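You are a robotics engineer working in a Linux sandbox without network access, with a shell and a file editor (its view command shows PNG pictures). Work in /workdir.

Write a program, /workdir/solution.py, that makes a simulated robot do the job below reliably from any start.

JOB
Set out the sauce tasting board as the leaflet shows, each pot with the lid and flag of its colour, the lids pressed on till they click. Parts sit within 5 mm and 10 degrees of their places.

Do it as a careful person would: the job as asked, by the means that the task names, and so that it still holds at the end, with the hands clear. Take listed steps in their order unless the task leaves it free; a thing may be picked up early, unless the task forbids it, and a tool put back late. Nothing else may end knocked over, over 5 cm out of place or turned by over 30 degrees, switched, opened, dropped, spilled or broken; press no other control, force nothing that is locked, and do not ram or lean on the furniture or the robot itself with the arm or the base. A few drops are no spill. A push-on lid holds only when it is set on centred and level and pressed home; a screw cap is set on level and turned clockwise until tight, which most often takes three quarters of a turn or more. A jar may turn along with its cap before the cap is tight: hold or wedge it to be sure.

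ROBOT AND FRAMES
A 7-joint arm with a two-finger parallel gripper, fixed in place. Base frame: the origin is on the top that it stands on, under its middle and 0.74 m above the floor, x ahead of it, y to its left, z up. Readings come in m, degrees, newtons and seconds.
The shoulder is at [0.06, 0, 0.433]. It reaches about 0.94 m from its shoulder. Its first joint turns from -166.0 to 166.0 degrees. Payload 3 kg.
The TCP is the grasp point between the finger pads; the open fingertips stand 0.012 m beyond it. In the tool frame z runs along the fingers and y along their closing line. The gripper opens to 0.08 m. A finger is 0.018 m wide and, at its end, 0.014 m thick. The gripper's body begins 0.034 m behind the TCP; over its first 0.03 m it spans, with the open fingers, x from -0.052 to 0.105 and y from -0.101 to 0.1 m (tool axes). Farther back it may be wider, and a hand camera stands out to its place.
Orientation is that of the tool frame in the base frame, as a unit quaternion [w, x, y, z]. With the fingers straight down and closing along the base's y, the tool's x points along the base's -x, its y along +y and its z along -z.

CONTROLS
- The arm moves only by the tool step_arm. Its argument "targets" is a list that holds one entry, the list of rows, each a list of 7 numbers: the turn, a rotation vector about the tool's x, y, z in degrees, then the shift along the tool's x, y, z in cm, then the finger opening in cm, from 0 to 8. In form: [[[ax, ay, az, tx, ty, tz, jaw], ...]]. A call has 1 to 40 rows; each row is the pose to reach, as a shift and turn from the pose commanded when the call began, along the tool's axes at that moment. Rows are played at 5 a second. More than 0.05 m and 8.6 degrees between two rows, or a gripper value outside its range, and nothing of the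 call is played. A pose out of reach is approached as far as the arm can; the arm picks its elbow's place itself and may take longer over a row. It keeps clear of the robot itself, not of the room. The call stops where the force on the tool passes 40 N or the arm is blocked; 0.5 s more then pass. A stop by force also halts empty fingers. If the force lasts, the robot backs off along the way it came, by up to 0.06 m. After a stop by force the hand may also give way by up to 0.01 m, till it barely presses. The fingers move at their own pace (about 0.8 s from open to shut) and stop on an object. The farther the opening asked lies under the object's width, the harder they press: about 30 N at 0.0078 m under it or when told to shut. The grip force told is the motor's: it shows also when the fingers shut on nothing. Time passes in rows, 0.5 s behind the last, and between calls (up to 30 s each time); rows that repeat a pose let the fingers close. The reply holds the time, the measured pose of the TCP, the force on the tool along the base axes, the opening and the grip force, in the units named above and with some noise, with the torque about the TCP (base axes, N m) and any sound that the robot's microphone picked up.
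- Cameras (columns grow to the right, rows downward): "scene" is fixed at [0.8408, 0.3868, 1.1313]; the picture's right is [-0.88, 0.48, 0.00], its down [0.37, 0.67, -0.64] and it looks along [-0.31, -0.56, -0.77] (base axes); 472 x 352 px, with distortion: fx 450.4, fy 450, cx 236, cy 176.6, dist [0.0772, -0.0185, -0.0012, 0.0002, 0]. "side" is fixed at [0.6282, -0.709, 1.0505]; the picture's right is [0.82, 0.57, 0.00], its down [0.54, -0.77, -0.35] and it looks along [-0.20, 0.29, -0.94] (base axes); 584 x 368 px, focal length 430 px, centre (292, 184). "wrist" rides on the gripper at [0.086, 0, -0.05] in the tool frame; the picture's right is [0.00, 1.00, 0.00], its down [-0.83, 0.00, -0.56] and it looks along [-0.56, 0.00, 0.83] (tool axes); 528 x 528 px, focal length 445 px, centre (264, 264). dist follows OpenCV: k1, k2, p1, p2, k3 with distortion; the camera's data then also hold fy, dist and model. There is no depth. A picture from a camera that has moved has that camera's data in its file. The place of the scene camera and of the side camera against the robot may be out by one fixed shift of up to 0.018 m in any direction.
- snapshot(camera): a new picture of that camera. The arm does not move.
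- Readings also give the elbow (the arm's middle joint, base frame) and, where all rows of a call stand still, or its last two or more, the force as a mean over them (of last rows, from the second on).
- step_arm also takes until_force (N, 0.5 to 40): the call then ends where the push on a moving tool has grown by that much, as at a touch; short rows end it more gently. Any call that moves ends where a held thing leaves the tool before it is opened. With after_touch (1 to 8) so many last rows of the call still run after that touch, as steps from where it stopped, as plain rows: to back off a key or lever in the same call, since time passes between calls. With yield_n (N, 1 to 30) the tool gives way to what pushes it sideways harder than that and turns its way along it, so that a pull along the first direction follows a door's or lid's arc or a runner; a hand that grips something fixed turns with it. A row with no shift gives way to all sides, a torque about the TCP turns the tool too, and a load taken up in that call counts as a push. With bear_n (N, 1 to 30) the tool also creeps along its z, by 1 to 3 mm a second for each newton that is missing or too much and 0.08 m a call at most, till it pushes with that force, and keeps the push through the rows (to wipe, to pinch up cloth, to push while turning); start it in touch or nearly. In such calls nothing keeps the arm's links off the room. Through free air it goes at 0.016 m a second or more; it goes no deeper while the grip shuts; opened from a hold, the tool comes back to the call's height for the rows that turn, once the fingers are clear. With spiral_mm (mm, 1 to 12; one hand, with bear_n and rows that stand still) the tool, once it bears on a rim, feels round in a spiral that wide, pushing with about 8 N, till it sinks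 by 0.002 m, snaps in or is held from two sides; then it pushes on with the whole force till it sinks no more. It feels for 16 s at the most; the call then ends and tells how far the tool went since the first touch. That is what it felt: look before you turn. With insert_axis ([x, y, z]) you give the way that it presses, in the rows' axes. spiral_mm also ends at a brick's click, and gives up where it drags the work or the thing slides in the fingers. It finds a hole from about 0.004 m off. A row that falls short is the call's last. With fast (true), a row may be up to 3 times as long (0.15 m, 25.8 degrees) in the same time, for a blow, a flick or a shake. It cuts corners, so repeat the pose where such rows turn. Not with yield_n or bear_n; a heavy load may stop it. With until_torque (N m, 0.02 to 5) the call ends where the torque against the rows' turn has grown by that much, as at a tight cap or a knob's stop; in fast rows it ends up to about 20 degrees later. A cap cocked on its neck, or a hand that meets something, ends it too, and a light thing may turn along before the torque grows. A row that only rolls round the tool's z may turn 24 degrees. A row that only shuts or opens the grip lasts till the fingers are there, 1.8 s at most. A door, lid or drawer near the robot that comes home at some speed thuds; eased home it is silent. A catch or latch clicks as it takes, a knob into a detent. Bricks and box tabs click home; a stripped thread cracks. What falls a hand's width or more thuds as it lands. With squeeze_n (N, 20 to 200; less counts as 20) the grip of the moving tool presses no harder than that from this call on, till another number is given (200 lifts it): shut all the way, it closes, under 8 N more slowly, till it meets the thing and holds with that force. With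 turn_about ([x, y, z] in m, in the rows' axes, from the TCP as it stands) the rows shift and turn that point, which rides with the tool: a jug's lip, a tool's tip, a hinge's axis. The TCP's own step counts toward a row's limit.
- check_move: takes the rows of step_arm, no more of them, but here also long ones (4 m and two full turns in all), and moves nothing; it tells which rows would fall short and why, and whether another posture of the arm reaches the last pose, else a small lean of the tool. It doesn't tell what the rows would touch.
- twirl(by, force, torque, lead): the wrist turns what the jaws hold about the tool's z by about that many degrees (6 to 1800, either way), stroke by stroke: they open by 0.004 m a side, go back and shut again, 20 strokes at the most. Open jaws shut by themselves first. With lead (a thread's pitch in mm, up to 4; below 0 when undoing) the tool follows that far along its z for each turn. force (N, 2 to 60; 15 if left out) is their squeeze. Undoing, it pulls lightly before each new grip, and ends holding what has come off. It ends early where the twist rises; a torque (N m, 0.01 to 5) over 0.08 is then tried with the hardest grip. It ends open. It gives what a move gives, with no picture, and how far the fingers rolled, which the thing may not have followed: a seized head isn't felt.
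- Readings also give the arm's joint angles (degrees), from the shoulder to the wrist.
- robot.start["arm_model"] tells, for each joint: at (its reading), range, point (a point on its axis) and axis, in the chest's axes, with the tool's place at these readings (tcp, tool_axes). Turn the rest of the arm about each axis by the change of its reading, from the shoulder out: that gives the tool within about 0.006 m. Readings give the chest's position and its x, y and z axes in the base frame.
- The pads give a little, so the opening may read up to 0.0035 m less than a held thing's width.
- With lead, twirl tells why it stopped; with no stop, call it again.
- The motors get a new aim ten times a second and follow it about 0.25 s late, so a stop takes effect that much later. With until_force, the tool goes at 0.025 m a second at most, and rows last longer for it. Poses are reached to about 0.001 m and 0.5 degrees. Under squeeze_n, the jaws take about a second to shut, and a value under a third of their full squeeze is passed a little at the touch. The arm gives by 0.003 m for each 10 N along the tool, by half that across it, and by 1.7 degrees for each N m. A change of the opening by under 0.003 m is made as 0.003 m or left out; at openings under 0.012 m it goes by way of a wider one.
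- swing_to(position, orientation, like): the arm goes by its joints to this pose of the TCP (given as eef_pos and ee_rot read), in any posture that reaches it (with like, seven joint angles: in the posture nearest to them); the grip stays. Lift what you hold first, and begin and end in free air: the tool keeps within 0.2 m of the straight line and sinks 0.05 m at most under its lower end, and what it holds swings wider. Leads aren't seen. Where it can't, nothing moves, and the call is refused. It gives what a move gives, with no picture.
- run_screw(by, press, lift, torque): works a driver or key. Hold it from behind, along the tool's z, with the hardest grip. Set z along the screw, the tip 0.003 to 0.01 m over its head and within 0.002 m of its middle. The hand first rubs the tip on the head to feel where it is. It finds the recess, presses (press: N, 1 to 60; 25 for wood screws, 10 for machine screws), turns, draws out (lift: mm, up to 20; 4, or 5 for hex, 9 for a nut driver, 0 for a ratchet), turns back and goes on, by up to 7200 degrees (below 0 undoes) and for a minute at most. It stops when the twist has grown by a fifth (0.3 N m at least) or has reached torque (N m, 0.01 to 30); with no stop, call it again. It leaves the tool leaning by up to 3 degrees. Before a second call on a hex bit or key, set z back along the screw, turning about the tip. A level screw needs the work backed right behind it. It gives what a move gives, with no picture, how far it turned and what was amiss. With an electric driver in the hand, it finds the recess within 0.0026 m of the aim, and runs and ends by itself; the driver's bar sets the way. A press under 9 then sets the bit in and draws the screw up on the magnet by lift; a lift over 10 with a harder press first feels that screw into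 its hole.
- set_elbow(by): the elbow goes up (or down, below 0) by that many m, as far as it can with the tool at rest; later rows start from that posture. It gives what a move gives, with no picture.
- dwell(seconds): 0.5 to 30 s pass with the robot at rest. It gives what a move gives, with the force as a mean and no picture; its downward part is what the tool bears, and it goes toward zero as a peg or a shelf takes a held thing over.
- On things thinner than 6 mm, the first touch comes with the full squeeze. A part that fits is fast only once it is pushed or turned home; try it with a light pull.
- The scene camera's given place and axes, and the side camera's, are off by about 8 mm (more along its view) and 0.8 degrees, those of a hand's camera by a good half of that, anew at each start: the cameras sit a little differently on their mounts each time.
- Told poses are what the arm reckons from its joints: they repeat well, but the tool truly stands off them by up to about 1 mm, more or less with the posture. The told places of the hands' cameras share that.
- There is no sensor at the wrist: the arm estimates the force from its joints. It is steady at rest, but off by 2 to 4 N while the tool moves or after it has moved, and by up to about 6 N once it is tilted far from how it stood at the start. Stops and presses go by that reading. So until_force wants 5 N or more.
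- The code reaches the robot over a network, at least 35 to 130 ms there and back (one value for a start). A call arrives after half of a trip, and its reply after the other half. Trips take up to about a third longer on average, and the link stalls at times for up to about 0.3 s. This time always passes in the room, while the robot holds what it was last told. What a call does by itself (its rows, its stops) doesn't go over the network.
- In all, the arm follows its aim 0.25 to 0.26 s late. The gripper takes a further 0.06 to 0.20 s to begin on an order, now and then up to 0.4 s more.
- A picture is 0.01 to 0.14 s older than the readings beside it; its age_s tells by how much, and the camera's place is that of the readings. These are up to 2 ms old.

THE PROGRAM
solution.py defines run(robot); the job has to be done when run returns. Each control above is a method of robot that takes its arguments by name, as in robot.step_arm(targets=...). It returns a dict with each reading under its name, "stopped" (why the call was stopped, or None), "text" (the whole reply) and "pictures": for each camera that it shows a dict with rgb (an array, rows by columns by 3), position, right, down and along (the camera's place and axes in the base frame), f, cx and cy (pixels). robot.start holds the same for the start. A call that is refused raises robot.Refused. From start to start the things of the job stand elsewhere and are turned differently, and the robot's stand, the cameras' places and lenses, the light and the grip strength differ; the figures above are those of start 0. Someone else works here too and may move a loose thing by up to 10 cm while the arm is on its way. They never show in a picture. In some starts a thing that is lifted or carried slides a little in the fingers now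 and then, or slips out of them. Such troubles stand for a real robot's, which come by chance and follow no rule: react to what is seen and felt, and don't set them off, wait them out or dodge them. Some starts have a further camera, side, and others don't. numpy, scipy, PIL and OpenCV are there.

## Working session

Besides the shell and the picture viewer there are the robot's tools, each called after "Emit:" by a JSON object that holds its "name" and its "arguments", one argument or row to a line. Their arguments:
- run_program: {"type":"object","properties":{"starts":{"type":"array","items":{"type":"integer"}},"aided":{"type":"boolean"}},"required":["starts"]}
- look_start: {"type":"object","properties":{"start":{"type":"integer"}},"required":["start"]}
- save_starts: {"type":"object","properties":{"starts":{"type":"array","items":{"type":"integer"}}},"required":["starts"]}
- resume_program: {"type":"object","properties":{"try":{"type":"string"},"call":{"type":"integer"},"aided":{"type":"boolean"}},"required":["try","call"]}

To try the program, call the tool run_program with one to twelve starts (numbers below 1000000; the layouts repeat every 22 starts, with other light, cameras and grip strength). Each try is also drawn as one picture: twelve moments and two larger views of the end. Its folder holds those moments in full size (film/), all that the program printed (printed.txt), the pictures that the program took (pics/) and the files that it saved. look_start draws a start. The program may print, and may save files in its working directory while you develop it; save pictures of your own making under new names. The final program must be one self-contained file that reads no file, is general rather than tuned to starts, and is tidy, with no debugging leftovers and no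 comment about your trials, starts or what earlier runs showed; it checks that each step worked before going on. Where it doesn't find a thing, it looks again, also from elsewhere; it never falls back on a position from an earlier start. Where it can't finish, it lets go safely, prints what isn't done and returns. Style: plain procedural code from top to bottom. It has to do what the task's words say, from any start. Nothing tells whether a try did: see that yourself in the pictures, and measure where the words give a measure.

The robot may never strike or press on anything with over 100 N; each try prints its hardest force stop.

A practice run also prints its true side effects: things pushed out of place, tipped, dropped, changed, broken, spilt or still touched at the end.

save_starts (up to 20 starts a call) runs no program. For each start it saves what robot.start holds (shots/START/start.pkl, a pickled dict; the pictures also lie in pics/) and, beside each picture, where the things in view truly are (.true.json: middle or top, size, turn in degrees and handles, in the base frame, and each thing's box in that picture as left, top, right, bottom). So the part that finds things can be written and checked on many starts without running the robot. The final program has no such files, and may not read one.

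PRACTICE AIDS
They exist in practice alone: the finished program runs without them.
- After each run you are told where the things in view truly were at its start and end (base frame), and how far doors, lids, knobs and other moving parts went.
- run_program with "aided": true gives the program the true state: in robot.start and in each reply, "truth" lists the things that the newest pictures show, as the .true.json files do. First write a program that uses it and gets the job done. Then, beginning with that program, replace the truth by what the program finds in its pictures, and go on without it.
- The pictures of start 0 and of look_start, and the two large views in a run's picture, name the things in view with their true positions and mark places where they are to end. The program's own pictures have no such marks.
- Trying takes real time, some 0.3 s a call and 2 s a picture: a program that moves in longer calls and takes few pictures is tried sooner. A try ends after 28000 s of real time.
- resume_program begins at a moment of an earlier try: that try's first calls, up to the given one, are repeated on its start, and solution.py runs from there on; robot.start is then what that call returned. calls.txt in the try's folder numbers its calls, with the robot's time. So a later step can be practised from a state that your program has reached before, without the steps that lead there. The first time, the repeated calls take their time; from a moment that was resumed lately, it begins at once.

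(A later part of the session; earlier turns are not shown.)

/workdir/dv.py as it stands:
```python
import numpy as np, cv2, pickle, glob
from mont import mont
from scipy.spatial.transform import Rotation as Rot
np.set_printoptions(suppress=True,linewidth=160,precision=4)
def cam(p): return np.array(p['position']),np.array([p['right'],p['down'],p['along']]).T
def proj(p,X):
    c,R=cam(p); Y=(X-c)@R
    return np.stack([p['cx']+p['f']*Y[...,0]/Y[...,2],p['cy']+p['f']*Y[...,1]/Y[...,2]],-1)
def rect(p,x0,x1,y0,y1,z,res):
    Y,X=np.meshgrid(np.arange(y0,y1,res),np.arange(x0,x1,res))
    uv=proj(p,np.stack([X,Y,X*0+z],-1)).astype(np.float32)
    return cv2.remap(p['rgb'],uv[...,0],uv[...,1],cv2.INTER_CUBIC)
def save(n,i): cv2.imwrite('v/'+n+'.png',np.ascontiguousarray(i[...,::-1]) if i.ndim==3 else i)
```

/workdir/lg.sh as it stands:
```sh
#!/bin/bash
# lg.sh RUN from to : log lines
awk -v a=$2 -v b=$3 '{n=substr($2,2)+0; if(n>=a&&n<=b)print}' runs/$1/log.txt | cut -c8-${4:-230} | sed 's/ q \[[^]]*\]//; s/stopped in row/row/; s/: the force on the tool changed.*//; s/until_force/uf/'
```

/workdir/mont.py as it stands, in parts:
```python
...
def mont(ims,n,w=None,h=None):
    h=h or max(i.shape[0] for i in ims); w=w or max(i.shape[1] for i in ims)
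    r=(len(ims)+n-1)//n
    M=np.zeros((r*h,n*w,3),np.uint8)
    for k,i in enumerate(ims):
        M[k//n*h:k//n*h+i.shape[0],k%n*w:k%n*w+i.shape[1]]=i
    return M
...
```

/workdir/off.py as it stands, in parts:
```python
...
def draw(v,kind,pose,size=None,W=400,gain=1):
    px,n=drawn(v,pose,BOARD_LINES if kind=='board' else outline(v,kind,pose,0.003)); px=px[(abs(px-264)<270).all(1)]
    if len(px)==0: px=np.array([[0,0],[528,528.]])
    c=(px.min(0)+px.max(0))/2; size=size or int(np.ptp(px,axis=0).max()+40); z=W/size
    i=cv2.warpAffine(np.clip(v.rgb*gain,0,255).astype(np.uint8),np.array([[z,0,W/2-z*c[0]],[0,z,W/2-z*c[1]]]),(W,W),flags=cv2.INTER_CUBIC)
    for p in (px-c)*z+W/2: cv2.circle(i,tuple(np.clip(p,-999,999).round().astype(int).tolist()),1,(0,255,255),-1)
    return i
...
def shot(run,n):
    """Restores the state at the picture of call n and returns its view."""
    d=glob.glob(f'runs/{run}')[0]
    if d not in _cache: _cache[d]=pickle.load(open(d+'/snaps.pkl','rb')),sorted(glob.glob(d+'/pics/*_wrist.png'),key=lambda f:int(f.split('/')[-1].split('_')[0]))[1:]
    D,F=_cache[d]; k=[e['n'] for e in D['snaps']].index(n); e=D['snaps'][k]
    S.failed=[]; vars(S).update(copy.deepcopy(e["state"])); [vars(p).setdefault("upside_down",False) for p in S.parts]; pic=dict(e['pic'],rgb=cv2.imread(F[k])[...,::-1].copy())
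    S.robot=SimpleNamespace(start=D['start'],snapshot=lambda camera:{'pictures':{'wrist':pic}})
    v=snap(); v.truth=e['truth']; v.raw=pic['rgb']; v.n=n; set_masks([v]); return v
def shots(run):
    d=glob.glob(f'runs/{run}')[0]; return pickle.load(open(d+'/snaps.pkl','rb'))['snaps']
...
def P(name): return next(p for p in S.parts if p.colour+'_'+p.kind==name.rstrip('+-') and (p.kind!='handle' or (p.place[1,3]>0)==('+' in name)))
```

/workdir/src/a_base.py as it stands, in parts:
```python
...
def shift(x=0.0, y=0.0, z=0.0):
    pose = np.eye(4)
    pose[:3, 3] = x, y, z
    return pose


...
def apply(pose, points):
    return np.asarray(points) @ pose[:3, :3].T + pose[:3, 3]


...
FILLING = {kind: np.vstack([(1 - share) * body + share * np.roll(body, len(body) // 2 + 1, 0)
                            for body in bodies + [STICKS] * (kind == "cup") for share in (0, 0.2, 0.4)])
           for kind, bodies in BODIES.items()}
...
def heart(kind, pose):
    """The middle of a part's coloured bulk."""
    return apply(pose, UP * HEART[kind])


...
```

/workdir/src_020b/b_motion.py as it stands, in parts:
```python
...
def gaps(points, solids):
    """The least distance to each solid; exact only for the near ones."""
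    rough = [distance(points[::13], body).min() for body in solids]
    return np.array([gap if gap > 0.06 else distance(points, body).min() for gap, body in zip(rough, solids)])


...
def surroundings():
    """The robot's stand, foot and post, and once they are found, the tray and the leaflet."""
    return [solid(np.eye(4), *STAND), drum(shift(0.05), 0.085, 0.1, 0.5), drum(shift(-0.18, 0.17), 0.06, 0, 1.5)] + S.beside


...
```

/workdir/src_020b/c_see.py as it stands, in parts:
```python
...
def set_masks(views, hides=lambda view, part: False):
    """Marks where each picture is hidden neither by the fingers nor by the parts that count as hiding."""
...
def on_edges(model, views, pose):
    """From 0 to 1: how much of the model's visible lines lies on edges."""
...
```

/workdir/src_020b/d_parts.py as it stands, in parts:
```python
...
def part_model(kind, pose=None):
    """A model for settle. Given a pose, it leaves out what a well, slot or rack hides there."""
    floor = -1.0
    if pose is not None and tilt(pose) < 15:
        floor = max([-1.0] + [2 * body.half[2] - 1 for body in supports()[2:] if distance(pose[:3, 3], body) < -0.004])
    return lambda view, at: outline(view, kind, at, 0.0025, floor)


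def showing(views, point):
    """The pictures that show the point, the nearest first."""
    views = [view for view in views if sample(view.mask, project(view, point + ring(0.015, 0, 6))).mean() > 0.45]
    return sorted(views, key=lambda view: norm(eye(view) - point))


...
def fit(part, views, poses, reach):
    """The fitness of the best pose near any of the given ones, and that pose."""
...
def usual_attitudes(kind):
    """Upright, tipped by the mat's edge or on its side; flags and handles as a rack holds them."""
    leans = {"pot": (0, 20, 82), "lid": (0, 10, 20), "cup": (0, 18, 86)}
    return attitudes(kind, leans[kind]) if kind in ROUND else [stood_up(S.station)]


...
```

Emit:
{"name": "run_program", "arguments": {
  "starts": [100,101,102,103,104,105,106,107,108,109,110,111]
}}

```text
start 100: the program ran to its end; ended at 760 s after 401 calls; force stops 0; side effects: none; picture: runs/021_start100/film.png
truly, at the start (base frame, m): maple sauce pot middle [0.413, -0.719, 0.031], turned -25.0 degrees; yellow flag middle [0.44, -0.326, 0.05], turned 90.0 degrees; ginger sauce pot middle [0.527, -0.482, 0.022], turned 100.0 degrees; orange flag middle [0.44, -0.462, 0.05], turned 90.0 degrees; chilli sauce pot middle [0.457, -0.562, 0.031], turned -85.0 degrees; red flag middle [0.44, -0.258, 0.05], turned 90.0 degrees; herb sauce pot middle [0.506, -0.733, 0.026], turned -47.0 degrees; green flag middle [0.44, -0.394, 0.05], turned 90.0 degrees; celery cup middle [0.314, -0.655, 0.055], turned -77.0 degrees; carrot cup middle [0.234, -0.579, 0.055], turned 54.0 degrees; board handle middle [0.238, -0.12, 0.046], turned 90.0 degrees; board handle middle [0.238, -0.04, 0.046], turned 90.0 degrees; yellow pot lid middle [0.355, -0.123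, 0.016], turned 90.0 degrees; orange pot lid middle [0.451, -0.079, 0.016], turned 2.0 degrees; red pot lid middle [0.237, 0.023, 0.017], turned -176.0 degrees; green pot lid middle [0.467, 0.021, 0.014], turned -114.0 degrees
truly, at the end (base frame, m): maple sauce pot middle [0.317, -0.469, 0.043], turned -13.0 degrees; ginger sauce pot middle [0.317, -0.396, 0.043], turned -74.0 degrees; orange flag middle [0.269, -0.396, 0.062], turned 90.0 degrees; chilli sauce pot middle [0.317, -0.324, 0.043], turned -62.0 degrees; red flag middle [0.267, -0.324, 0.062], turned -90.0 degrees; herb sauce pot middle [0.317, -0.252, 0.043], turned 120.0 degrees; green flag middle [0.268, -0.253, 0.062], turned 90.0 degrees; celery cup middle [0.227, -0.431, 0.067], turned -90.0 degrees; carrot cup middle [0.226, -0.288, 0.067], turned 89.0 degrees; board handle middle [0.276, -0.516, 0.058], turned 90.0 degrees; board handle middle [0.275, -0.204, 0.058], turned 90.0 degrees; yellow pot lid middle [0.317, -0.469, 0.062], turned -160.0 degrees; orange pot lid middle [0.317, -0.396, 0.062], turned -72.0 degrees; red pot lid middle [0.317, -0.324, 0.062], turned 84.0 degrees; green pot lid middle [0.317, -0.252, 0.062], turned -145.0 degrees; grey prep board middle [0.33, -0.36, 0.016], turned 90.0 degrees
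The board is set out.

start 101: the program ran to its end; ended at 700 s after 357 calls; force stops 0; side effects: none; picture: runs/021_start101/film.png
truly, at the start (base frame, m): maple sauce pot middle [0.522, -0.634, 0.022], turned -91.0 degrees; yellow flag middle [0.44, -0.326, 0.05], turned 90.0 degrees; ginger sauce pot middle [0.356, -0.739, 0.031], turned 31.0 degrees; orange flag middle [0.44, -0.462, 0.05], turned 90.0 degrees; chilli sauce pot middle [0.506, -0.517, 0.026], turned -124.0 degrees; red flag middle [0.44, -0.258, 0.05], turned 90.0 degrees; herb sauce pot middle [0.404, -0.598, 0.031], turned -28.0 degrees; green flag middle [0.44, -0.394, 0.05], turned 90.0 degrees; celery cup middle [0.304, -0.614, 0.055], turned -79.0 degrees; carrot cup middle [0.202, -0.717, 0.055], turned 52.0 degrees; board handle middle [0.238, -0.12, 0.046], turned 90.0 degrees; board handle middle [0.238, -0.04, 0.046], turned 90.0 degrees; yellow pot lid middle [0.332, -0.136, 0.016], turned 1.0 degrees; orange pot lid middle [0.497, -0.345, 0.014], turned 129.0 degrees; red pot lid middle [0.352, 0.007, 0.016], turned 35.0 degrees; green pot lid middle [0.475, -0.184, 0.016], turned 20.0 degrees
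truly, at the end (base frame, m): maple sauce pot middle [0.317, -0.469, 0.043], turned -2.0 degrees; yellow flag middle [0.269, -0.466, 0.062], turned -90.0 degrees; ginger sauce pot middle [0.316, -0.396, 0.043], turned 45.0 degrees; orange flag middle [0.268, -0.396, 0.062], turned 90.0 degrees; chilli sauce pot middle [0.316, -0.325, 0.043], turned -165.0 degrees; red flag middle [0.267, -0.324, 0.062], turned -90.0 degrees; herb sauce pot middle [0.316, -0.252, 0.043], turned -1.0 degrees; green flag middle [0.266, -0.253, 0.062], turned 90.0 degrees; celery cup middle [0.226, -0.432, 0.067], turned -81.0 degrees; carrot cup middle [0.227, -0.288, 0.067], turned 83.0 degrees; board handle middle [0.274, -0.517, 0.058], turned 90.0 degrees; board handle middle [0.275, -0.204, 0.058], turned 90.0 degrees; yellow pot lid middle [0.317, -0.469, 0.062], turned 19.0 degrees; orange pot lid middle [0.316, -0.396, 0.062], turned -77.0 degrees; red pot lid middle [0.316, -0.325, 0.062], turned -17.0 degrees; green pot lid middle [0.316, -0.252, 0.062], turned -33.0 degrees
The board is set out.

start 102: the program ran to its end; ended at 672 s after 367 calls; force stops 0; side effects: none; picture: runs/021_start102/film.png
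truly, at the start (base frame, m): maple sauce pot middle [0.505, -0.728, 0.031], turned -15.0 degrees; yellow flag middle [0.49, -0.326, 0.05], turned 90.0 degrees; ginger sauce pot middle [0.308, -0.599, 0.031], turned 72.0 degrees; orange flag middle [0.49, -0.462, 0.05], turned 90.0 degrees; chilli sauce pot middle [0.513, -0.559, 0.031], turned 117.0 degrees; red flag middle [0.49, -0.258, 0.05], turned 90.0 degrees; herb sauce pot middle [0.236, -0.588, 0.031], turned 177.0 degrees; green flag middle [0.49, -0.394, 0.05], turned 90.0 degrees; celery cup middle [0.332, -0.799, 0.021], turned 23.0 degrees; carrot cup middle [0.233, -0.687, 0.055], turned -85.0 degrees; board handle middle [0.288, -0.12, 0.046], turned 90.0 degrees; board handle middle [0.288, -0.04, 0.046], turned 90.0 degrees; yellow pot lid middle [0.405, -0.123, 0.016], turned 90.0 degrees; orange pot lid middle [0.495, -0.123, 0.016], turned 90.0 degrees; red pot lid middle [0.407, 0.016, 0.016], turned -144.0 degrees; green pot lid middle [0.532, 0.014, 0.012], turned 36.0 degrees
truly, at the end (base frame, m): maple sauce pot middle [0.366, -0.468, 0.043], turned 115.0 degrees; yellow flag middle [0.317, -0.469, 0.062], turned -90.0 degrees; ginger sauce pot middle [0.366, -0.396, 0.043], turned 38.0 degrees; orange flag middle [0.321, -0.396, 0.062], turned 90.0 degrees; chilli sauce pot middle [0.367, -0.324, 0.043], turned 135.0 degrees; red flag middle [0.321, -0.324, 0.062], turned -90.0 degrees; herb sauce pot middle [0.367, -0.252, 0.043], turned -92.0 degrees; green flag middle [0.319, -0.252, 0.062], turned 90.0 degrees; celery cup middle [0.278, -0.432, 0.067], turned -61.0 degrees; carrot cup middle [0.276, -0.288, 0.067], turned -50.0 degrees; board handle middle [0.325, -0.204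, 0.058], turned -90.0 degrees; board handle middle [0.324, -0.516, 0.058], turned -90.0 degrees; yellow pot lid middle [0.366, -0.468, 0.062], turned -144.0 degrees; orange pot lid middle [0.366, -0.396, 0.062], turned 23.0 degrees; red pot lid middle [0.367, -0.324, 0.062], turned 108.0 degrees; green pot lid middle [0.367, -0.252, 0.062], turned 32.0 degrees
The board is set out.

start 103: the program ran to its end; ended at 673 s after 366 calls; force stops 0; side effects: none; picture: runs/021_start103/film.png
truly, at the start (base frame, m): maple sauce pot middle [0.453, -0.725, 0.031], turned 48.0 degrees; yellow flag middle [0.44, -0.326, 0.05], turned 90.0 degrees; ginger sauce pot middle [0.33, -0.69, 0.031], turned 124.0 degrees; orange flag middle [0.44, -0.462, 0.05], turned 90.0 degrees; chilli sauce pot middle [0.468, -0.526, 0.031], turned 94.0 degrees; red flag middle [0.44, -0.258, 0.05], turned 90.0 degrees; herb sauce pot middle [0.387, -0.6, 0.031], turned -138.0 degrees; green flag middle [0.44, -0.394, 0.05], turned 90.0 degrees; celery cup middle [0.254, -0.616, 0.055], turned -92.0 degrees; carrot cup middle [0.23, -0.723, 0.055], turned -173.0 degrees; board handle middle [0.238, -0.12, 0.046], turned 90.0 degrees; board handle middle [0.238, -0.04, 0.046], turned 90.0 degrees; yellow pot lid middle [0.355, -0.123, 0.016], turned 90.0 degrees; orange pot lid middle [0.445, -0.123, 0.016], turned 90.0 degrees; red pot lid middle [0.368, -0.009, 0.016], turned 120.0 degrees; green pot lid middle [0.488, -0.036, 0.016], turned -20.0 degrees
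truly, at the end (base frame, m): maple sauce pot middle [0.316, -0.468, 0.043], turned -137.0 degrees; yellow flag middle [0.271, -0.468, 0.062], turned -90.0 degrees; ginger sauce pot middle [0.317, -0.396, 0.043], turned -90.0 degrees; orange flag middle [0.271, -0.396, 0.062], turned 90.0 degrees; chilli sauce pot middle [0.316, -0.324, 0.043], turned 78.0 degrees; red flag middle [0.269, -0.324, 0.062], turned -90.0 degrees; herb sauce pot middle [0.316, -0.252, 0.043], turned -107.0 degrees; green flag middle [0.27, -0.255, 0.062], turned 90.0 degrees; celery cup middle [0.228, -0.432, 0.067], turned -58.0 degrees; carrot cup middle [0.226, -0.288, 0.067], turned -125.0 degrees; board handle middle [0.276, -0.205, 0.058], turned 90.0 degrees; board handle middle [0.275, -0.517, 0.058], turned -90.0 degrees; yellow pot lid middle [0.316, -0.468, 0.062], turned -163.0 degrees; orange pot lid middle [0.317, -0.396, 0.062], turned 21.0 degrees; red pot lid middle [0.316, -0.324, 0.062], turned 87.0 degrees; green pot lid middle [0.316, -0.252, 0.062], turned -18.0 degrees
The board is set out.

start 104: the program ran to its end; ended at 759 s after 404 calls; force stops 0; side effects: none; picture: runs/021_start104/film.png
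truly, at the start (base frame, m): maple sauce pot middle [0.485, -0.72, 0.031], turned -77.0 degrees; yellow flag middle [0.44, -0.326, 0.05], turned 90.0 degrees; ginger sauce pot middle [0.345, -0.685, 0.031], turned 90.0 degrees; orange flag middle [0.44, -0.462, 0.05], turned 90.0 degrees; chilli sauce pot middle [0.524, -0.567, 0.022], turned -84.0 degrees; red flag middle [0.44, -0.258, 0.05], turned 90.0 degrees; herb sauce pot middle [0.236, -0.613, 0.031], turned 92.0 degrees; green flag middle [0.44, -0.394, 0.05], turned 90.0 degrees; celery cup middle [0.102, -0.698, 0.022], turned -95.0 degrees; carrot cup middle [0.375, -0.597, 0.055], turned -28.0 degrees; board handle middle [0.238, -0.12, 0.046], turned 90.0 degrees; board handle middle [0.238, -0.04, 0.046], turned 90.0 degrees; yellow pot lid middle [0.355, -0.123, 0.016], turned 90.0 degrees; orange pot lid middle [0.48, -0.113, 0.016], turned -1.0 degrees; red pot lid middle [0.367, 0.009, 0.016], turned 5.0 degrees; green pot lid middle [0.495, -0.027, 0.014], turned 71.0 degrees
truly, at the end (base frame, m): maple sauce pot middle [0.317, -0.468, 0.043], turned 63.0 degrees; yellow flag middle [0.271, -0.466, 0.062], turned -90.0 degrees; ginger sauce pot middle [0.317, -0.395, 0.043], turned 148.0 degrees; orange flag middle [0.269, -0.397, 0.062], turned 90.0 degrees; chilli sauce pot middle [0.317, -0.323, 0.043], turned -166.0 degrees; red flag middle [0.268, -0.324, 0.062], turned -90.0 degrees; herb sauce pot middle [0.317, -0.252, 0.043], turned 118.0 degrees; green flag middle [0.267, -0.252, 0.062], turned 90.0 degrees; celery cup middle [0.227, -0.433, 0.067], turned -154.0 degrees; carrot cup middle [0.226, -0.288, 0.067], turned -17.0 degrees; board handle middle [0.276, -0.204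, 0.058], turned 90.0 degrees; board handle middle [0.275, -0.516, 0.058], turned -90.0 degrees; yellow pot lid middle [0.317, -0.468, 0.062], turned -164.0 degrees; orange pot lid middle [0.317, -0.395, 0.062], turned -65.0 degrees; red pot lid middle [0.317, -0.323, 0.062], turned -28.0 degrees; green pot lid middle [0.317, -0.252, 0.062], turned 107.0 degrees
The board is set out.

start 105: the program ran to its end; ended at 601 s after 339 calls; force stops 0; side effects: none; picture: runs/021_start105/film.png
truly, at the start (base frame, m): maple sauce pot middle [0.393, -0.685, 0.031], turned -87.0 degrees; yellow flag middle [0.49, -0.326, 0.05], turned 90.0 degrees; ginger sauce pot middle [0.451, -0.529, 0.031], turned 98.0 degrees; orange flag middle [0.49, -0.462, 0.05], turned 90.0 degrees; chilli sauce pot middle [0.558, -0.367, 0.026], turned -16.0 degrees; red flag middle [0.49, -0.258, 0.05], turned 90.0 degrees; herb sauce pot middle [0.279, -0.693, 0.031], turned -99.0 degrees; green flag middle [0.49, -0.394, 0.05], turned 90.0 degrees; celery cup middle [0.29, -0.597, 0.055], turned 90.0 degrees; carrot cup middle [0.525, -0.585, 0.055], turned 120.0 degrees; board handle middle [0.288, -0.12, 0.046], turned 90.0 degrees; board handle middle [0.288, -0.04, 0.046], turned 90.0 degrees; yellow pot lid middle [0.386, -0.112, 0.016], turned 177.0 degrees; orange pot lid middle [0.534, -0.177, 0.016], turned -56.0 degrees; red pot lid middle [0.411, 0.031, 0.013], turned 116.0 degrees; green pot lid middle [0.518, 0.012, 0.014], turned -156.0 degrees
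truly, at the end (base frame, m): maple sauce pot middle [0.367, -0.468, 0.043], turned -94.0 degrees; yellow flag middle [0.317, -0.468, 0.062], turned -90.0 degrees; ginger sauce pot middle [0.367, -0.396, 0.043], turned 49.0 degrees; orange flag middle [0.319, -0.396, 0.062], turned 90.0 degrees; chilli sauce pot middle [0.366, -0.324, 0.043], turned 141.0 degrees; red flag middle [0.317, -0.324, 0.062], turned -90.0 degrees; herb sauce pot middle [0.367, -0.253, 0.043], turned -34.0 degrees; green flag middle [0.319, -0.252, 0.062], turned 90.0 degrees; celery cup middle [0.278, -0.432, 0.067], turned 107.0 degrees; carrot cup middle [0.277, -0.287, 0.067], turned 116.0 degrees; board handle middle [0.325, -0.204, 0.058], turned -90.0 degrees; board handle middle [0.324, -0.516, 0.058], turned -90.0 degrees; yellow pot lid middle [0.367, -0.468, 0.062], turned -168.0 degrees; orange pot lid middle [0.367, -0.396, 0.062], turned -112.0 degrees; red pot lid middle [0.366, -0.324, 0.062], turned -10.0 degrees; green pot lid middle [0.367, -0.253, 0.062], turned -173.0 degrees
The board is set out.

start 106: the program ran to its end; ended at 708 s after 377 calls; force stops 0; side effects: none; picture: runs/021_start106/film.png
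truly, at the start (base frame, m): maple sauce pot middle [0.41, -0.004, 0.031], turned -137.0 degrees; yellow flag middle [0.39, 0.324, 0.05], turned 90.0 degrees; ginger sauce pot middle [0.236, -0.063, 0.031], turned 74.0 degrees; orange flag middle [0.39, 0.188, 0.05], turned 90.0 degrees; chilli sauce pot middle [0.456, 0.158, 0.026], turned -63.0 degrees; red flag middle [0.39, 0.392, 0.05], turned 90.0 degrees; herb sauce pot middle [0.472, 0.258, 0.022], turned -88.0 degrees; green flag middle [0.39, 0.256, 0.05], turned 90.0 degrees; celery cup middle [0.215, 0.022, 0.055], turned -166.0 degrees; carrot cup middle [0.349, 0.174, 0.055], turned -6.0 degrees; board handle middle [0.188, 0.53, 0.046], turned 90.0 degrees; board handle middle [0.188, 0.61, 0.046], turned 90.0 degrees; yellow pot lid middle [0.32, 0.556, 0.016], turned 1.0 degrees; orange pot lid middle [0.447, 0.438, 0.014], turned 10.0 degrees; red pot lid middle [0.246, 0.682, 0.013], turned 156.0 degrees; green pot lid middle [0.366, 0.678, 0.014], turned 63.0 degrees
truly, at the end (base frame, m): maple sauce pot middle [0.266, 0.182, 0.043], turned -17.0 degrees; yellow flag middle [0.221, 0.184, 0.062], turned 90.0 degrees; ginger sauce pot middle [0.267, 0.254, 0.043], turned -110.0 degrees; orange flag middle [0.22, 0.254, 0.062], turned 90.0 degrees; chilli sauce pot middle [0.267, 0.325, 0.043], turned -151.0 degrees; red flag middle [0.217, 0.326, 0.062], turned 90.0 degrees; herb sauce pot middle [0.267, 0.398, 0.043], turned 144.0 degrees; green flag middle [0.221, 0.398, 0.062], turned 90.0 degrees; celery cup middle [0.177, 0.218, 0.067], turned 92.0 degrees; carrot cup middle [0.176, 0.362, 0.067], turned 10.0 degrees; board handle middle [0.225, 0.136, 0.058], turned -90.0 degrees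; board handle middle [0.225, 0.446, 0.058], turned 90.0 degrees; yellow pot lid middle [0.266, 0.182, 0.062], turned -49.0 degrees; orange pot lid middle [0.267, 0.254, 0.062], turned -65.0 degrees; red pot lid middle [0.267, 0.325, 0.062], turned -34.0 degrees; green pot lid middle [0.267, 0.398, 0.062], turned 68.0 degrees
The board is set out.

start 107: the program ran to its end; ended at 635 s after 334 calls; force stops 0; side effects: none; picture: runs/021_start107/film.png
truly, at the start (base frame, m): maple sauce pot middle [0.482, -0.691, 0.031], turned 156.0 degrees; yellow flag middle [0.44, -0.326, 0.05], turned 90.0 degrees; ginger sauce pot middle [0.482, -0.46, 0.031], turned 0.0 degrees; orange flag middle [0.44, -0.462, 0.05], turned 90.0 degrees; chilli sauce pot middle [0.295, -0.574, 0.031], turned 8.0 degrees; red flag middle [0.44, -0.258, 0.05], turned 90.0 degrees; herb sauce pot middle [0.337, -0.649, 0.031], turned 6.0 degrees; green flag middle [0.44, -0.394, 0.05], turned 90.0 degrees; celery cup middle [0.178, -0.665, 0.055], turned -158.0 degrees; carrot cup middle [0.317, -0.738, 0.055], turned -42.0 degrees; board handle middle [0.238, -0.12, 0.046], turned 90.0 degrees; board handle middle [0.238, -0.04, 0.046], turned 90.0 degrees; yellow pot lid middle [0.355, -0.123, 0.016], turned 90.0 degrees; orange pot lid middle [0.483, -0.153, 0.016], turned -71.0 degrees; red pot lid middle [0.503, 0.033, 0.011], turned 106.0 degrees; green pot lid middle [0.453, -0.068, 0.016], turned 14.0 degrees
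truly, at the end (base frame, m): maple sauce pot middle [0.317, -0.469, 0.043], turned 144.0 degrees; yellow flag middle [0.271, -0.466, 0.062], turned -90.0 degrees; ginger sauce pot middle [0.316, -0.396, 0.043], turned -39.0 degrees; orange flag middle [0.269, -0.397, 0.062], turned 90.0 degrees; chilli sauce pot middle [0.317, -0.325, 0.043], turned 56.0 degrees; red flag middle [0.268, -0.325, 0.062], turned -90.0 degrees; herb sauce pot middle [0.317, -0.253, 0.043], turned 6.0 degrees; green flag middle [0.269, -0.252, 0.062], turned 90.0 degrees; celery cup middle [0.227, -0.432, 0.067], turned -118.0 degrees; carrot cup middle [0.227, -0.289, 0.067], turned -20.0 degrees; board handle middle [0.275, -0.516, 0.058], turned 90.0 degrees; board handle middle [0.276, -0.204, 0.058], turned 90.0 degrees; yellow pot lid middle [0.317, -0.469, 0.062], turned -159.0 degrees; orange pot lid middle [0.316, -0.396, 0.062], turned -131.0 degrees; red pot lid middle [0.317, -0.325, 0.062], turned 8.0 degrees; green pot lid middle [0.317, -0.253, 0.062], turned 9.0 degrees
The board is set out.

start 108: the program ran to its end; ended at 759 s after 415 calls; force stops 0; side effects: none; picture: runs/021_start108/film.png
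truly, at the start (base frame, m): maple sauce pot middle [0.532, -0.703, 0.031], turned -69.0 degrees; yellow flag middle [0.49, -0.326, 0.05], turned 90.0 degrees; ginger sauce pot middle [0.439, -0.72, 0.031], turned -73.0 degrees; orange flag middle [0.49, -0.462, 0.05], turned 90.0 degrees; chilli sauce pot middle [0.492, -0.534, 0.031], turned 49.0 degrees; red flag middle [0.49, -0.258, 0.05], turned 90.0 degrees; herb sauce pot middle [0.272, -0.577, 0.031], turned 14.0 degrees; green flag middle [0.49, -0.394, 0.05], turned 90.0 degrees; celery cup middle [0.294, -0.785, 0.021], turned -20.0 degrees; carrot cup middle [0.171, -0.682, 0.021], turned 69.0 degrees; board handle middle [0.288, -0.12, 0.046], turned 90.0 degrees; board handle middle [0.288, -0.04, 0.046], turned 90.0 degrees; yellow pot lid middle [0.429, -0.141, 0.016], turned -72.0 degrees; orange pot lid middle [0.526, -0.148, 0.016], turned -81.0 degrees; red pot lid middle [0.405, -0.033, 0.016], turned 90.0 degrees; green pot lid middle [0.487, 0.034, 0.013], turned -81.0 degrees
truly, at the end (base frame, m): maple sauce pot middle [0.367, -0.468, 0.043], turned 29.0 degrees; yellow flag middle [0.317, -0.468, 0.062], turned -90.0 degrees; ginger sauce pot middle [0.367, -0.395, 0.043], turned -53.0 degrees; orange flag middle [0.319, -0.397, 0.062], turned 90.0 degrees; chilli sauce pot middle [0.367, -0.324, 0.043], turned 47.0 degrees; red flag middle [0.319, -0.324, 0.062], turned -90.0 degrees; herb sauce pot middle [0.367, -0.253, 0.043], turned 64.0 degrees; green flag middle [0.319, -0.253, 0.062], turned 90.0 degrees; celery cup middle [0.277, -0.432, 0.067], turned 172.0 degrees; carrot cup middle [0.277, -0.288, 0.067], turned -24.0 degrees; board handle middle [0.325, -0.516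, 0.058], turned 90.0 degrees; board handle middle [0.326, -0.204, 0.058], turned 90.0 degrees; yellow pot lid middle [0.367, -0.468, 0.062], turned -159.0 degrees; orange pot lid middle [0.367, -0.395, 0.062], turned -143.0 degrees; red pot lid middle [0.367, -0.324, 0.062], turned -122.0 degrees; green pot lid middle [0.367, -0.253, 0.062], turned -135.0 degrees
The board is set out.

start 109: the program ran to its end; ended at 290 s after 175 calls; force stops 0; side effects: none; picture: runs/021_start109/film.png
truly, at the start (base frame, m): maple sauce pot middle [0.433, -0.736, 0.031], turned 60.0 degrees; yellow flag middle [0.49, -0.376, 0.05], turned 90.0 degrees; ginger sauce pot middle [0.315, -0.736, 0.031], turned -11.0 degrees; orange flag middle [0.49, -0.512, 0.05], turned 90.0 degrees; chilli sauce pot middle [0.578, -0.415, 0.022], turned 94.0 degrees; red flag middle [0.49, -0.308, 0.05], turned 90.0 degrees; herb sauce pot middle [0.285, -0.631, 0.031], turned 33.0 degrees; green flag middle [0.49, -0.444, 0.05], turned 90.0 degrees; celery cup middle [0.164, -0.755, 0.021], turned -100.0 degrees; carrot cup middle [0.472, -0.59, 0.055], turned 85.0 degrees; board handle middle [0.288, -0.17, 0.046], turned 90.0 degrees; board handle middle [0.288, -0.09, 0.046], turned 90.0 degrees; yellow pot lid middle [0.551, -0.25, 0.013], turned 87.0 degrees; orange pot lid middle [0.55, -0.144, 0.013], turned 95.0 degrees; red pot lid middle [0.423, -0.187, 0.016], turned -90.0 degrees; green pot lid middle [0.485, -0.037, 0.016], turned -14.0 degrees
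truly, at the end (base frame, m): maple sauce pot middle [0.367, -0.517, 0.043], turned -94.0 degrees; yellow flag middle [0.49, -0.376, 0.05], turned 90.0 degrees; ginger sauce pot middle [0.366, -0.446, 0.043], turned -16.0 degrees; orange flag middle [0.49, -0.512, 0.05], turned 90.0 degrees; chilli sauce pot middle [0.578, -0.415, 0.022], turned 94.0 degrees; red flag middle [0.49, -0.308, 0.05], turned 90.0 degrees; herb sauce pot middle [0.368, -0.302, 0.043], turned 56.0 degrees; green flag middle [0.49, -0.444, 0.05], turned 90.0 degrees; celery cup middle [0.164, -0.755, 0.021], turned -100.0 degrees; carrot cup middle [0.472, -0.59, 0.055], turned 85.0 degrees; board handle middle [0.288, -0.17, 0.046], turned 90.0 degrees; board handle middle [0.288, -0.09, 0.046], turned 90.0 degrees; yellow pot lid middle [0.551, -0.25, 0.013], turned 87.0 degrees; orange pot lid middle [0.55, -0.144, 0.013], turned 95.0 degrees; red pot lid middle [0.423, -0.187, 0.016], turned -90.0 degrees; green pot lid middle [0.485, -0.037, 0.016], turned -14.0 degrees
Not done: red pot, yellow lid, orange lid, red lid, green lid, yellow flag, orange flag, red flag, green flag, green cup, orange cup, black handle, black handle

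start 110: the program ran to its end; ended at 684 s after 364 calls; force stops 0; side effects: none; picture: runs/021_start110/film.png
truly, at the start (base frame, m): maple sauce pot middle [0.464, -0.655, 0.031], turned 17.0 degrees; yellow flag middle [0.44, -0.326, 0.05], turned 90.0 degrees; ginger sauce pot middle [0.379, -0.736, 0.031], turned 34.0 degrees; orange flag middle [0.44, -0.462, 0.05], turned 90.0 degrees; chilli sauce pot middle [0.505, -0.358, 0.027], turned 142.0 degrees; red flag middle [0.44, -0.258, 0.05], turned 90.0 degrees; herb sauce pot middle [0.345, -0.597, 0.031], turned 90.0 degrees; green flag middle [0.44, -0.394, 0.05], turned 90.0 degrees; celery cup middle [0.18, -0.792, 0.021], turned -160.0 degrees; carrot cup middle [0.209, -0.673, 0.055], turned 3.0 degrees; board handle middle [0.238, -0.12, 0.046], turned 90.0 degrees; board handle middle [0.238, -0.04, 0.046], turned 90.0 degrees; yellow pot lid middle [0.447, -0.154, 0.016], turned -176.0 degrees; orange pot lid middle [0.495, -0.268, 0.014], turned 157.0 degrees; red pot lid middle [0.304, 0.023, 0.015], turned 1.0 degrees; green pot lid middle [0.47, 0.027, 0.013], turned -78.0 degrees
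truly, at the end (base frame, m): maple sauce pot middle [0.318, -0.469, 0.043], turned 9.0 degrees; yellow flag middle [0.27, -0.468, 0.062], turned -90.0 degrees; ginger sauce pot middle [0.317, -0.396, 0.043], turned 22.0 degrees; orange flag middle [0.267, -0.397, 0.062], turned 90.0 degrees; chilli sauce pot middle [0.318, -0.324, 0.043], turned -63.0 degrees; red flag middle [0.269, -0.324, 0.062], turned -90.0 degrees; herb sauce pot middle [0.317, -0.252, 0.043], turned 111.0 degrees; green flag middle [0.268, -0.252, 0.062], turned 90.0 degrees; celery cup middle [0.227, -0.432, 0.067], turned 154.0 degrees; carrot cup middle [0.227, -0.288, 0.067], turned 46.0 degrees; board handle middle [0.275, -0.205, 0.058], turned 90.0 degrees; board handle middle [0.274, -0.516, 0.058], turned -90.0 degrees; yellow pot lid middle [0.318, -0.469, 0.062], turned 108.0 degrees; orange pot lid middle [0.317, -0.396, 0.062], turned -45.0 degrees; red pot lid middle [0.318, -0.324, 0.062], turned 41.0 degrees; green pot lid middle [0.317, -0.252, 0.062], turned 176.0 degrees
The board is set out.

start 111: the program ran to its end; ended at 759 s after 404 calls; force stops 0; side effects: none; picture: runs/021_start111/film.png
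truly, at the start (base frame, m): maple sauce pot middle [0.523, -0.675, 0.022], turned -77.0 degrees; yellow flag middle [0.44, -0.326, 0.05], turned 90.0 degrees; ginger sauce pot middle [0.322, -0.688, 0.031], turned 162.0 degrees; orange flag middle [0.44, -0.462, 0.05], turned 90.0 degrees; chilli sauce pot middle [0.507, -0.508, 0.026], turned 121.0 degrees; red flag middle [0.44, -0.258, 0.05], turned 90.0 degrees; herb sauce pot middle [0.408, -0.604, 0.031], turned -5.0 degrees; green flag middle [0.44, -0.394, 0.05], turned 90.0 degrees; celery cup middle [0.423, -0.529, 0.055], turned -8.0 degrees; carrot cup middle [0.204, -0.663, 0.055], turned -166.0 degrees; board handle middle [0.238, -0.12, 0.046], turned 90.0 degrees; board handle middle [0.238, -0.04, 0.046], turned 90.0 degrees; yellow pot lid middle [0.355, -0.123, 0.016], turned 90.0 degrees; orange pot lid middle [0.506, -0.221, 0.012], turned 36.0 degrees; red pot lid middle [0.403, 0.013, 0.016], turned -109.0 degrees; green pot lid middle [0.485, 0.028, 0.012], turned -1.0 degrees
truly, at the end (base frame, m): maple sauce pot middle [0.317, -0.468, 0.043], turned 21.0 degrees; yellow flag middle [0.269, -0.468, 0.062], turned -90.0 degrees; ginger sauce pot middle [0.317, -0.397, 0.043], turned -172.0 degrees; orange flag middle [0.269, -0.396, 0.062], turned 90.0 degrees; chilli sauce pot middle [0.317, -0.324, 0.043], turned -77.0 degrees; red flag middle [0.269, -0.324, 0.062], turned -90.0 degrees; herb sauce pot middle [0.317, -0.252, 0.043], turned 19.0 degrees; green flag middle [0.267, -0.252, 0.062], turned 90.0 degrees; celery cup middle [0.227, -0.432, 0.067], turned -1.0 degrees; carrot cup middle [0.226, -0.288, 0.067], turned -135.0 degrees; board handle middle [0.276, -0.204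, 0.058], turned 90.0 degrees; board handle middle [0.275, -0.516, 0.058], turned -90.0 degrees; yellow pot lid middle [0.317, -0.468, 0.062], turned -91.0 degrees; orange pot lid middle [0.317, -0.397, 0.062], turned 7.0 degrees; red pot lid middle [0.317, -0.324, 0.062], turned 176.0 degrees; green pot lid middle [0.317, -0.252, 0.062], turned -19.0 degrees
The board is set out.
```

```bash
cd /workdir; python3 rep.py 021; grep -v ' \. ' runs/021_start109/log.txt | tail -12 | cut -c1-200; grep 'fit red_pot' runs/021_start109/log.txt | head -12
```

```text
100 | rP yP park:oP#65 oP park:gP#95 gP oL gL yL2 rL2 yF rF oF2 gF oC gC [SLIP#311] !lose:bH#311 !confirm:bH#327 bH bH | 759.6 #401 END [] real 1117s pics 98 swings 1
101 | gP oP rP park:yP#81 yP gL2 rL oL3 yL yF rF oF gF oC gC bH bH | 699.8 #357 END [] real 1148s pics 89 swings 2
102 | rP oP gP yP oL rL gL2 yL yF rF oF gF2 oC park:gC#254 park:gC#268 gC bH2 bH | 671.7 #367 END [] real 951s pics 91 swings 1
103 | [SLIP#42] !lose:gP#42 !travel:#42 !insert:gP#42 gP rP oP yP oL2 gL3 rL3 yL yF rF oF gF oC gC bH bH | 673.0 #366 END [] real 979s pics 92 swings 0
104 | gP oP yP park:rP#83 rP !confirm:rP#113 !!REFUSED:#115 oL rL gL yL2 yF3 rF oF gF oC park:gC#286 gC bH [stopped in row 3: the arm was blocked (arm near th#341] !travel:#341 !insert:bH#341 !put_aside:#341 [stopped in row 4: the arm was blocked (arm near th#342] !lose:bH#347 bH | 759.4 #404 END [] real 1162s pics 99 swings 3
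105 | yP gP oP rP oL2 rL gL2 yL2 yF rF oF gF oC gC bH bH | 600.7 #339 END [] real 919s pics 86 swings 1
106 | rP yP oP gP gL2 oL2 rL yL rF gF yF oF oC park:gC#259 [SLIP#268] !lose:gC#268 !travel:#268 park:gC#279 gC bH bH2 | 707.5 #377 END [] real 1031s pics 92 swings 5
107 | rP gP yP oP oL gL rL yL yF rF oF gF oC gC bH bH | 635.2 #334 END [] real 922s pics 83 swings 0
108 | gP oP rP yP oL !confirm:yL#119 gL rL yL2 yF rF oF gF park:oC#251 park:oC#264 oC park:gC#293 !confirm:gC#297 park:gC#307 park:gC#321 gC bH bH | 758.8 #415 END [] real 1063s pics 101 swings 1
109 | gP !confirm:oP#51 oP yP | 289.5 #175 END ['red_pot', 'yellow_lid', 'orange_lid', 'red_lid', 'green_lid', 'yellow_flag', 'orange_flag', 'red_flag', 'green_flag', 'green_cup', 'orange_cup', 'black_handle-', 'black_handle+'] real 452s pics 53 swings 0
110 | gP yP oP rP yL gL oL rL2 yF rF oF gF oC park:gC#256 park:gC#270 gC bH bH | 683.9 #364 END [] real 970s pics 89 swings 2
111 | oP gP rP park:yP#85 yP rL gL2 oL yL yF2 rF2 oF gF oC gC bH [SLIP#319] !lose:bH#319 !travel:#319 !insert:bH#319 park:bH#331 !confirm:bH#347 bH | 759.2 #404 END [] real 1142s pics 99 swings 2
 167.6 #88   see_held [1.5 0.7 -0.9][0.7 -0.6 0.3] [0.66, 0.48, 0.72, 0.51, 0.49] at [368 -515 65] tilt 1
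 167.6 #88   see_board [-0.3 0.0 0.2][0.0 0.0 0.0] total [0.0 0.2 0.2][-0.2 -0.0 -0.1] 0.74
 172.1 #89   peck 15.1
 172.1 #89  insert yellow_pot pecks 1 
 176.1 #92  confirm yellow_pot 0.38 at [368 -516 44] tilt 0 moved [0.3 0.6 0.4] inplace 
 208.3 #119 see_board [-0.1 -0.2 -1.1][0.1 -0.0 0.0] total [-0.1 -0.1 -0.9][-0.1 -0.1 -0.0] 0.86
 208.3 #119 find_parts 9 lost: []
 247.9 #147 see_board [0.0 0.1 0.1][0.0 -0.0 0.0] total [-0.1 -0.0 -0.8][-0.0 -0.1 -0.0] 0.86
 247.9 #147 find_parts 9 lost: []
 289.5 #175 see_board [-0.1 -0.1 0.1][-0.0 -0.0 0.0] total [-0.2 -0.1 -0.6][-0.1 -0.2 -0.0] 0.86
 289.5 #175 find_parts 9 lost: []
 289.5 #175 END ['red_pot', 'yellow_lid', 'orange_lid', 'red_lid', 'green_lid', 'yellow_flag', 'orange_flag', 'red_flag', 'green_flag', 'green_cup', 'orange_cup', 'black_handle-', 'black_handle+'] rea
  35.7 #31  . fit red_pot 32 -0.13 at [217 159 39] tilt 78
  35.7 #31  . fit red_pot 32 0.06 at [579 -414 23] tilt 83
  35.7 #31  . fit red_pot 32 -0.48 at [421 -293 73] tilt 87
  35.7 #31  . fit red_pot 32 0.09 at [127 -333 70] tilt 76
  35.7 #31  . fit red_pot 32 -0.48 at [551 -260 25] tilt 28
  35.7 #31  . fit red_pot 32 -0.48 at [238 -285 90] tilt 87
  35.7 #31  . fit red_pot 32 -0.48 at [369 -373 42] tilt 5
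```

View /workdir/runs/021_start100/film.png

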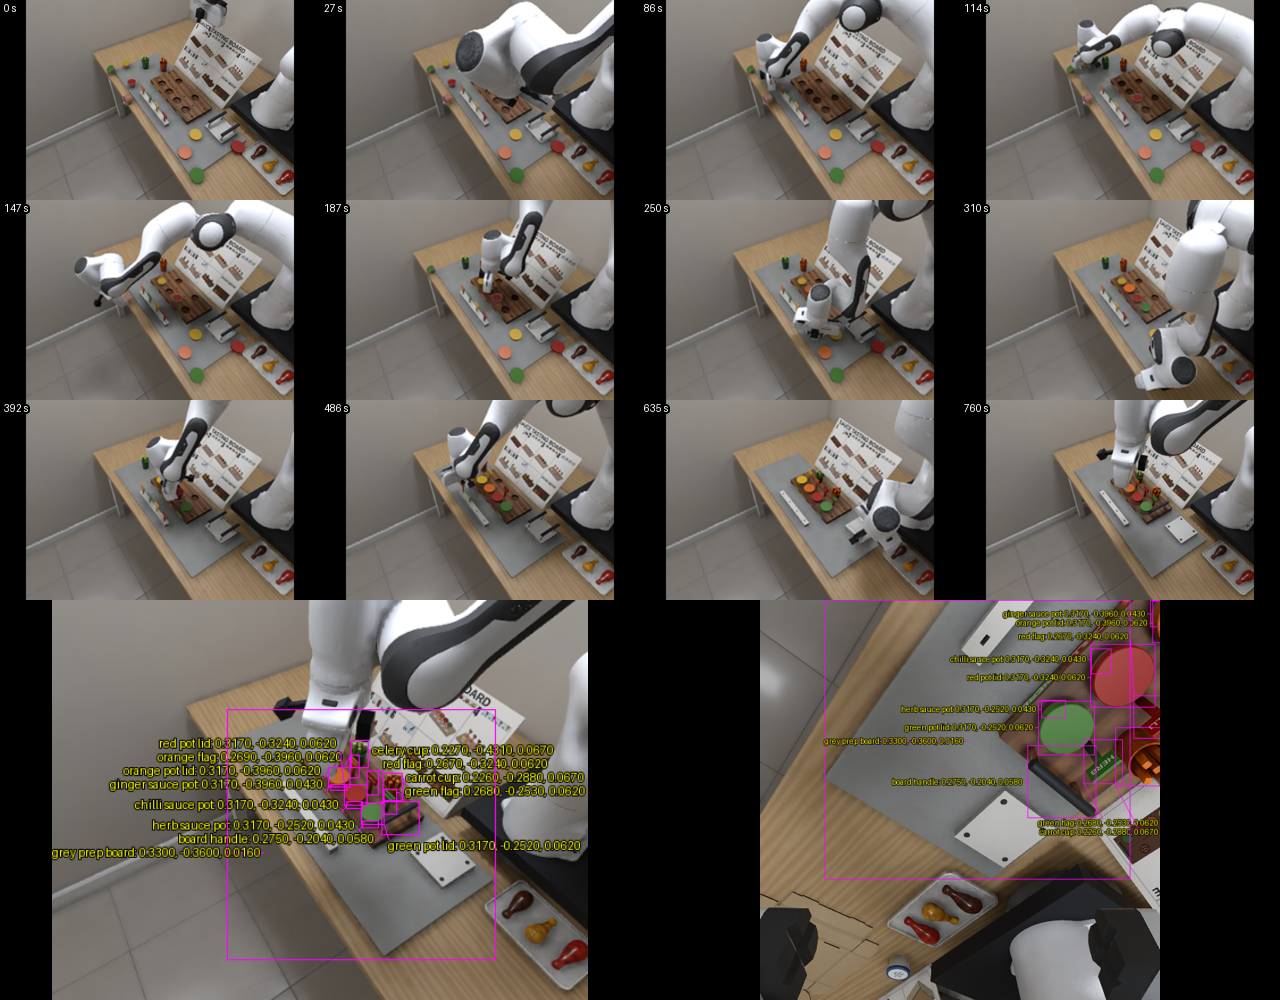

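```bash
cd /workdir && ./lg.sh 021_start104 108 124 220; echo; ./lg.sh 021_start104 328 349 250
```

```text
#108   . step_ 7 {'uf': 8} [317.8 -323.7 77.0] F [-4 -1 2] w50.5  
#109   see_held [-0.0 -0.2 0.0][-0.1 -0.0 0.1] [0.62, 0.62, 0.62, 0.54, 0.52] at [317 -324 64] tilt 0
#109   see_board [0.1 -0.0 0.0][0.0 -0.0 -0.0] total [-0.3 1.3 0.0][-0.0 -0.1 0.1] 0.61
#110   . step_ 17 {'uf': 6} [317.7 -324.4 56.8] F [-2 -1 2] w50.5 STOP row 13
#110   peck 13.6
#110  insert red_pot pecks 1 
#111  . step_ 7  [318.4 -324.1 57.1] F [-2 -1 1] w63.7  
#112  . step_ 4  [330.1 -311.1 81.2] F [-2 -2 2] w63.7  
#113  !confirm red_pot -0.10 LOST was at [317 -324 43] tilt 0  
#113  swing
#114   . step_ 9  [378.9 -260.9 300.2] F [-3 -1 2] w79.7  
#115   !!REFUSED swing_to it found no way there; nothing moved
#116  . step_ 9  [380.4 -281.5 312.5] F [-2 -1 -1] w79.7  
#117  swing
#118   . step_ 2  [380.5 -281.5 312.6] F [-2 -1 -1] w79.7  
#119   . swing   [295.9 -302.8 322.1] F [-1 -0 0] w79.7  
#120  . step_ 3  [296.1 -302.3 321.8] F [-2 -1 -0] w79.7  
#123  . step_ 15  [272.1 -385.8 313.4] F [-2 -4 -1] w79.7  
#124 see_board [0.3 -1.4 -0.2][-0.0 -0.0 -0.0] total [-0.0 -0.1 -0.1][-0.1 -0.1 0.0] 0.82
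#124  . fit yellow_lid 1 0.20 at [355 -124 16] tilt 1
#124  . fit yellow_flag 1 0.21 at [440 -327 51] tilt 1
#124  . fit orange_flag 1 0.20 at [440 -463 51] tilt 0
#124  . fit red_flag 1 0.19 at [440 -259 51] tilt 1
#124  . fit green_flag 1 0.21 at [440 -395 51] tilt 0
#124  . fit yellow_pot 1 0.36 at [317 -469 44] tilt 1
#124  . fit orange_pot 1 0.40 at [317 -397 44] tilt 1
#124  . fit red_pot 32 0.40 at [318 -325 44] tilt 2
#124  . fit green_pot 1 0.41 at [317 -253 43] tilt 1
#124 find_parts 3 lost: []
#124 == PLAN orange_lid final cost 0.0 lean 0,0 

#328   see_held [-0.2 0.0 0.1][0.0 -0.0 -0.0] [0.72, 0.72, 0.72, 0.72, 0.08] at [276 -205 102] tilt 0
#328   see_board [0.3 -0.0 -0.3][-0.0 -0.0 0.0] total [0.8 1.0 0.5][-0.1 -0.1 0.2] 0.75
#329   . step_ 29 {'uf': 6} [275.9 -205.0 89.6] F [1 -1 0] w13.0 STOP row 25
#329   peck 14.1
#329  insert black_handle+ pecks 1 
#330  . step_ 7  [275.9 -205.0 89.6] F [1 -1 -0] w25.9  
#331  . step_ 7  [300.8 -205.6 145.1] F [-1 -3 2] w25.9  
#332  confirm black_handle+ 0.22 at [274 -204 58] tilt 0 moved [-1.2 -0.1 -0.1] inplace 
#332 == PLAN black_handle- final cost 9.3 lean 33,33 
#334   . step_ 7  [263.5 -17.4 125.2] F [-2 -3 2] w25.9  
#336  confirm black_handle- 0.19 at [238 -40 46] tilt 0 moved [-0.2 0.9 -0.0]  
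#337  . step_ 14 {'uf': 9} [238.3 -38.7 75.8] F [-2 -1 1] w25.9  
#338  . step_ 7 {'squeeze_n': 60} [238.3 -38.7 75.8] F [-2 -1 1] w13.0  
#339  . step_ 7  [238.6 -39.3 115.3] F [-2 -2 -1] w13.0  
#341    . step_ 25  [243.5 -40.0 124.6] F [-1 -0 1] w13.0 !STOP row 3: the arm was blocked (arm near the robot's body); the commanded pose is now the measured one 
#341   !travel failed
#341  !insert black_handle- pecks -1 
#341  !put_aside x
#342   . step_ 6  [242.8 -39.7 139.6] F [-2 -2 2] w13.0 !STOP row 4: the arm was blocked (arm near the robot's body); the commanded pose is now the measured one 
#344    . step_ 24  [266.2 -562.4 154.4] F [-1 0 -2] w13.0  
#345    . step_ 6  [210.6 -621.6 105.1] F [-1 -0 -1] w13.0  
#346   see_held [0.1 -1.0 -0.8][-1.3 -0.0 0.6] [0.75, 0.75, 0.66, 0.75, 0.66] at [211 -621 75] tilt 1
#347   . step_ 24 {'uf': 6} [210.4 -621.0 75.3] F [-1 1 -1] w13.0 STOP row 13
#347   !lose black_handle-
#348   . step_ 7  [210.4 -621.0 75.3] F [-1 0 -1] w25.9  
#349   . step_ 6  [186.2 -641.6 126.2] F [-1 -0 -1] w25.9  
```

```bash
cd /workdir && cat > t55.py <<'EOF'
exec(open('off.py').read())
run='021_start109'; E=shots(run); k=next(i for i,e in enumerate(E) if 'grey' in e['state'])
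V=[shot(run,e['n']) for e in E[k-9:k]]; shot(run,E[k]['n']); p=P('red_pot'); bad=p.pose; ims=[]
print(gaps(apply(bad,FILLING['pot']),surroundings()))
set_masks(V); ims+=[draw(v,'pot',bad,size=110,W=220) for v in showing(V,heart('pot',bad))[:6]]
p.pose=None; sc,pose=fit(p,V,[shift(.578,-.415,.022)@s@shift(z=-.028) for s in usual_attitudes('pot')],.036); print(sc)
W=showing(V,heart('pot',pose))[:6]; print([round(float(on_edges(part_model('pot',pose),[v],pose)),2) for v in W])
ims+=[draw(v,'pot',pose,size=110,W=220) for v in W]
ims+=[draw(v,'pot',shift(0,0,0)@pose,size=110,W=220) for v in []]
save('a',mont(ims,6))
EOF
python3 t55.py
```

```text
[ 0.17  0.22  0.5   0.31  0.33 -0.04]
0.06229235872572014
[0.51, 0.43, 0.6]
```

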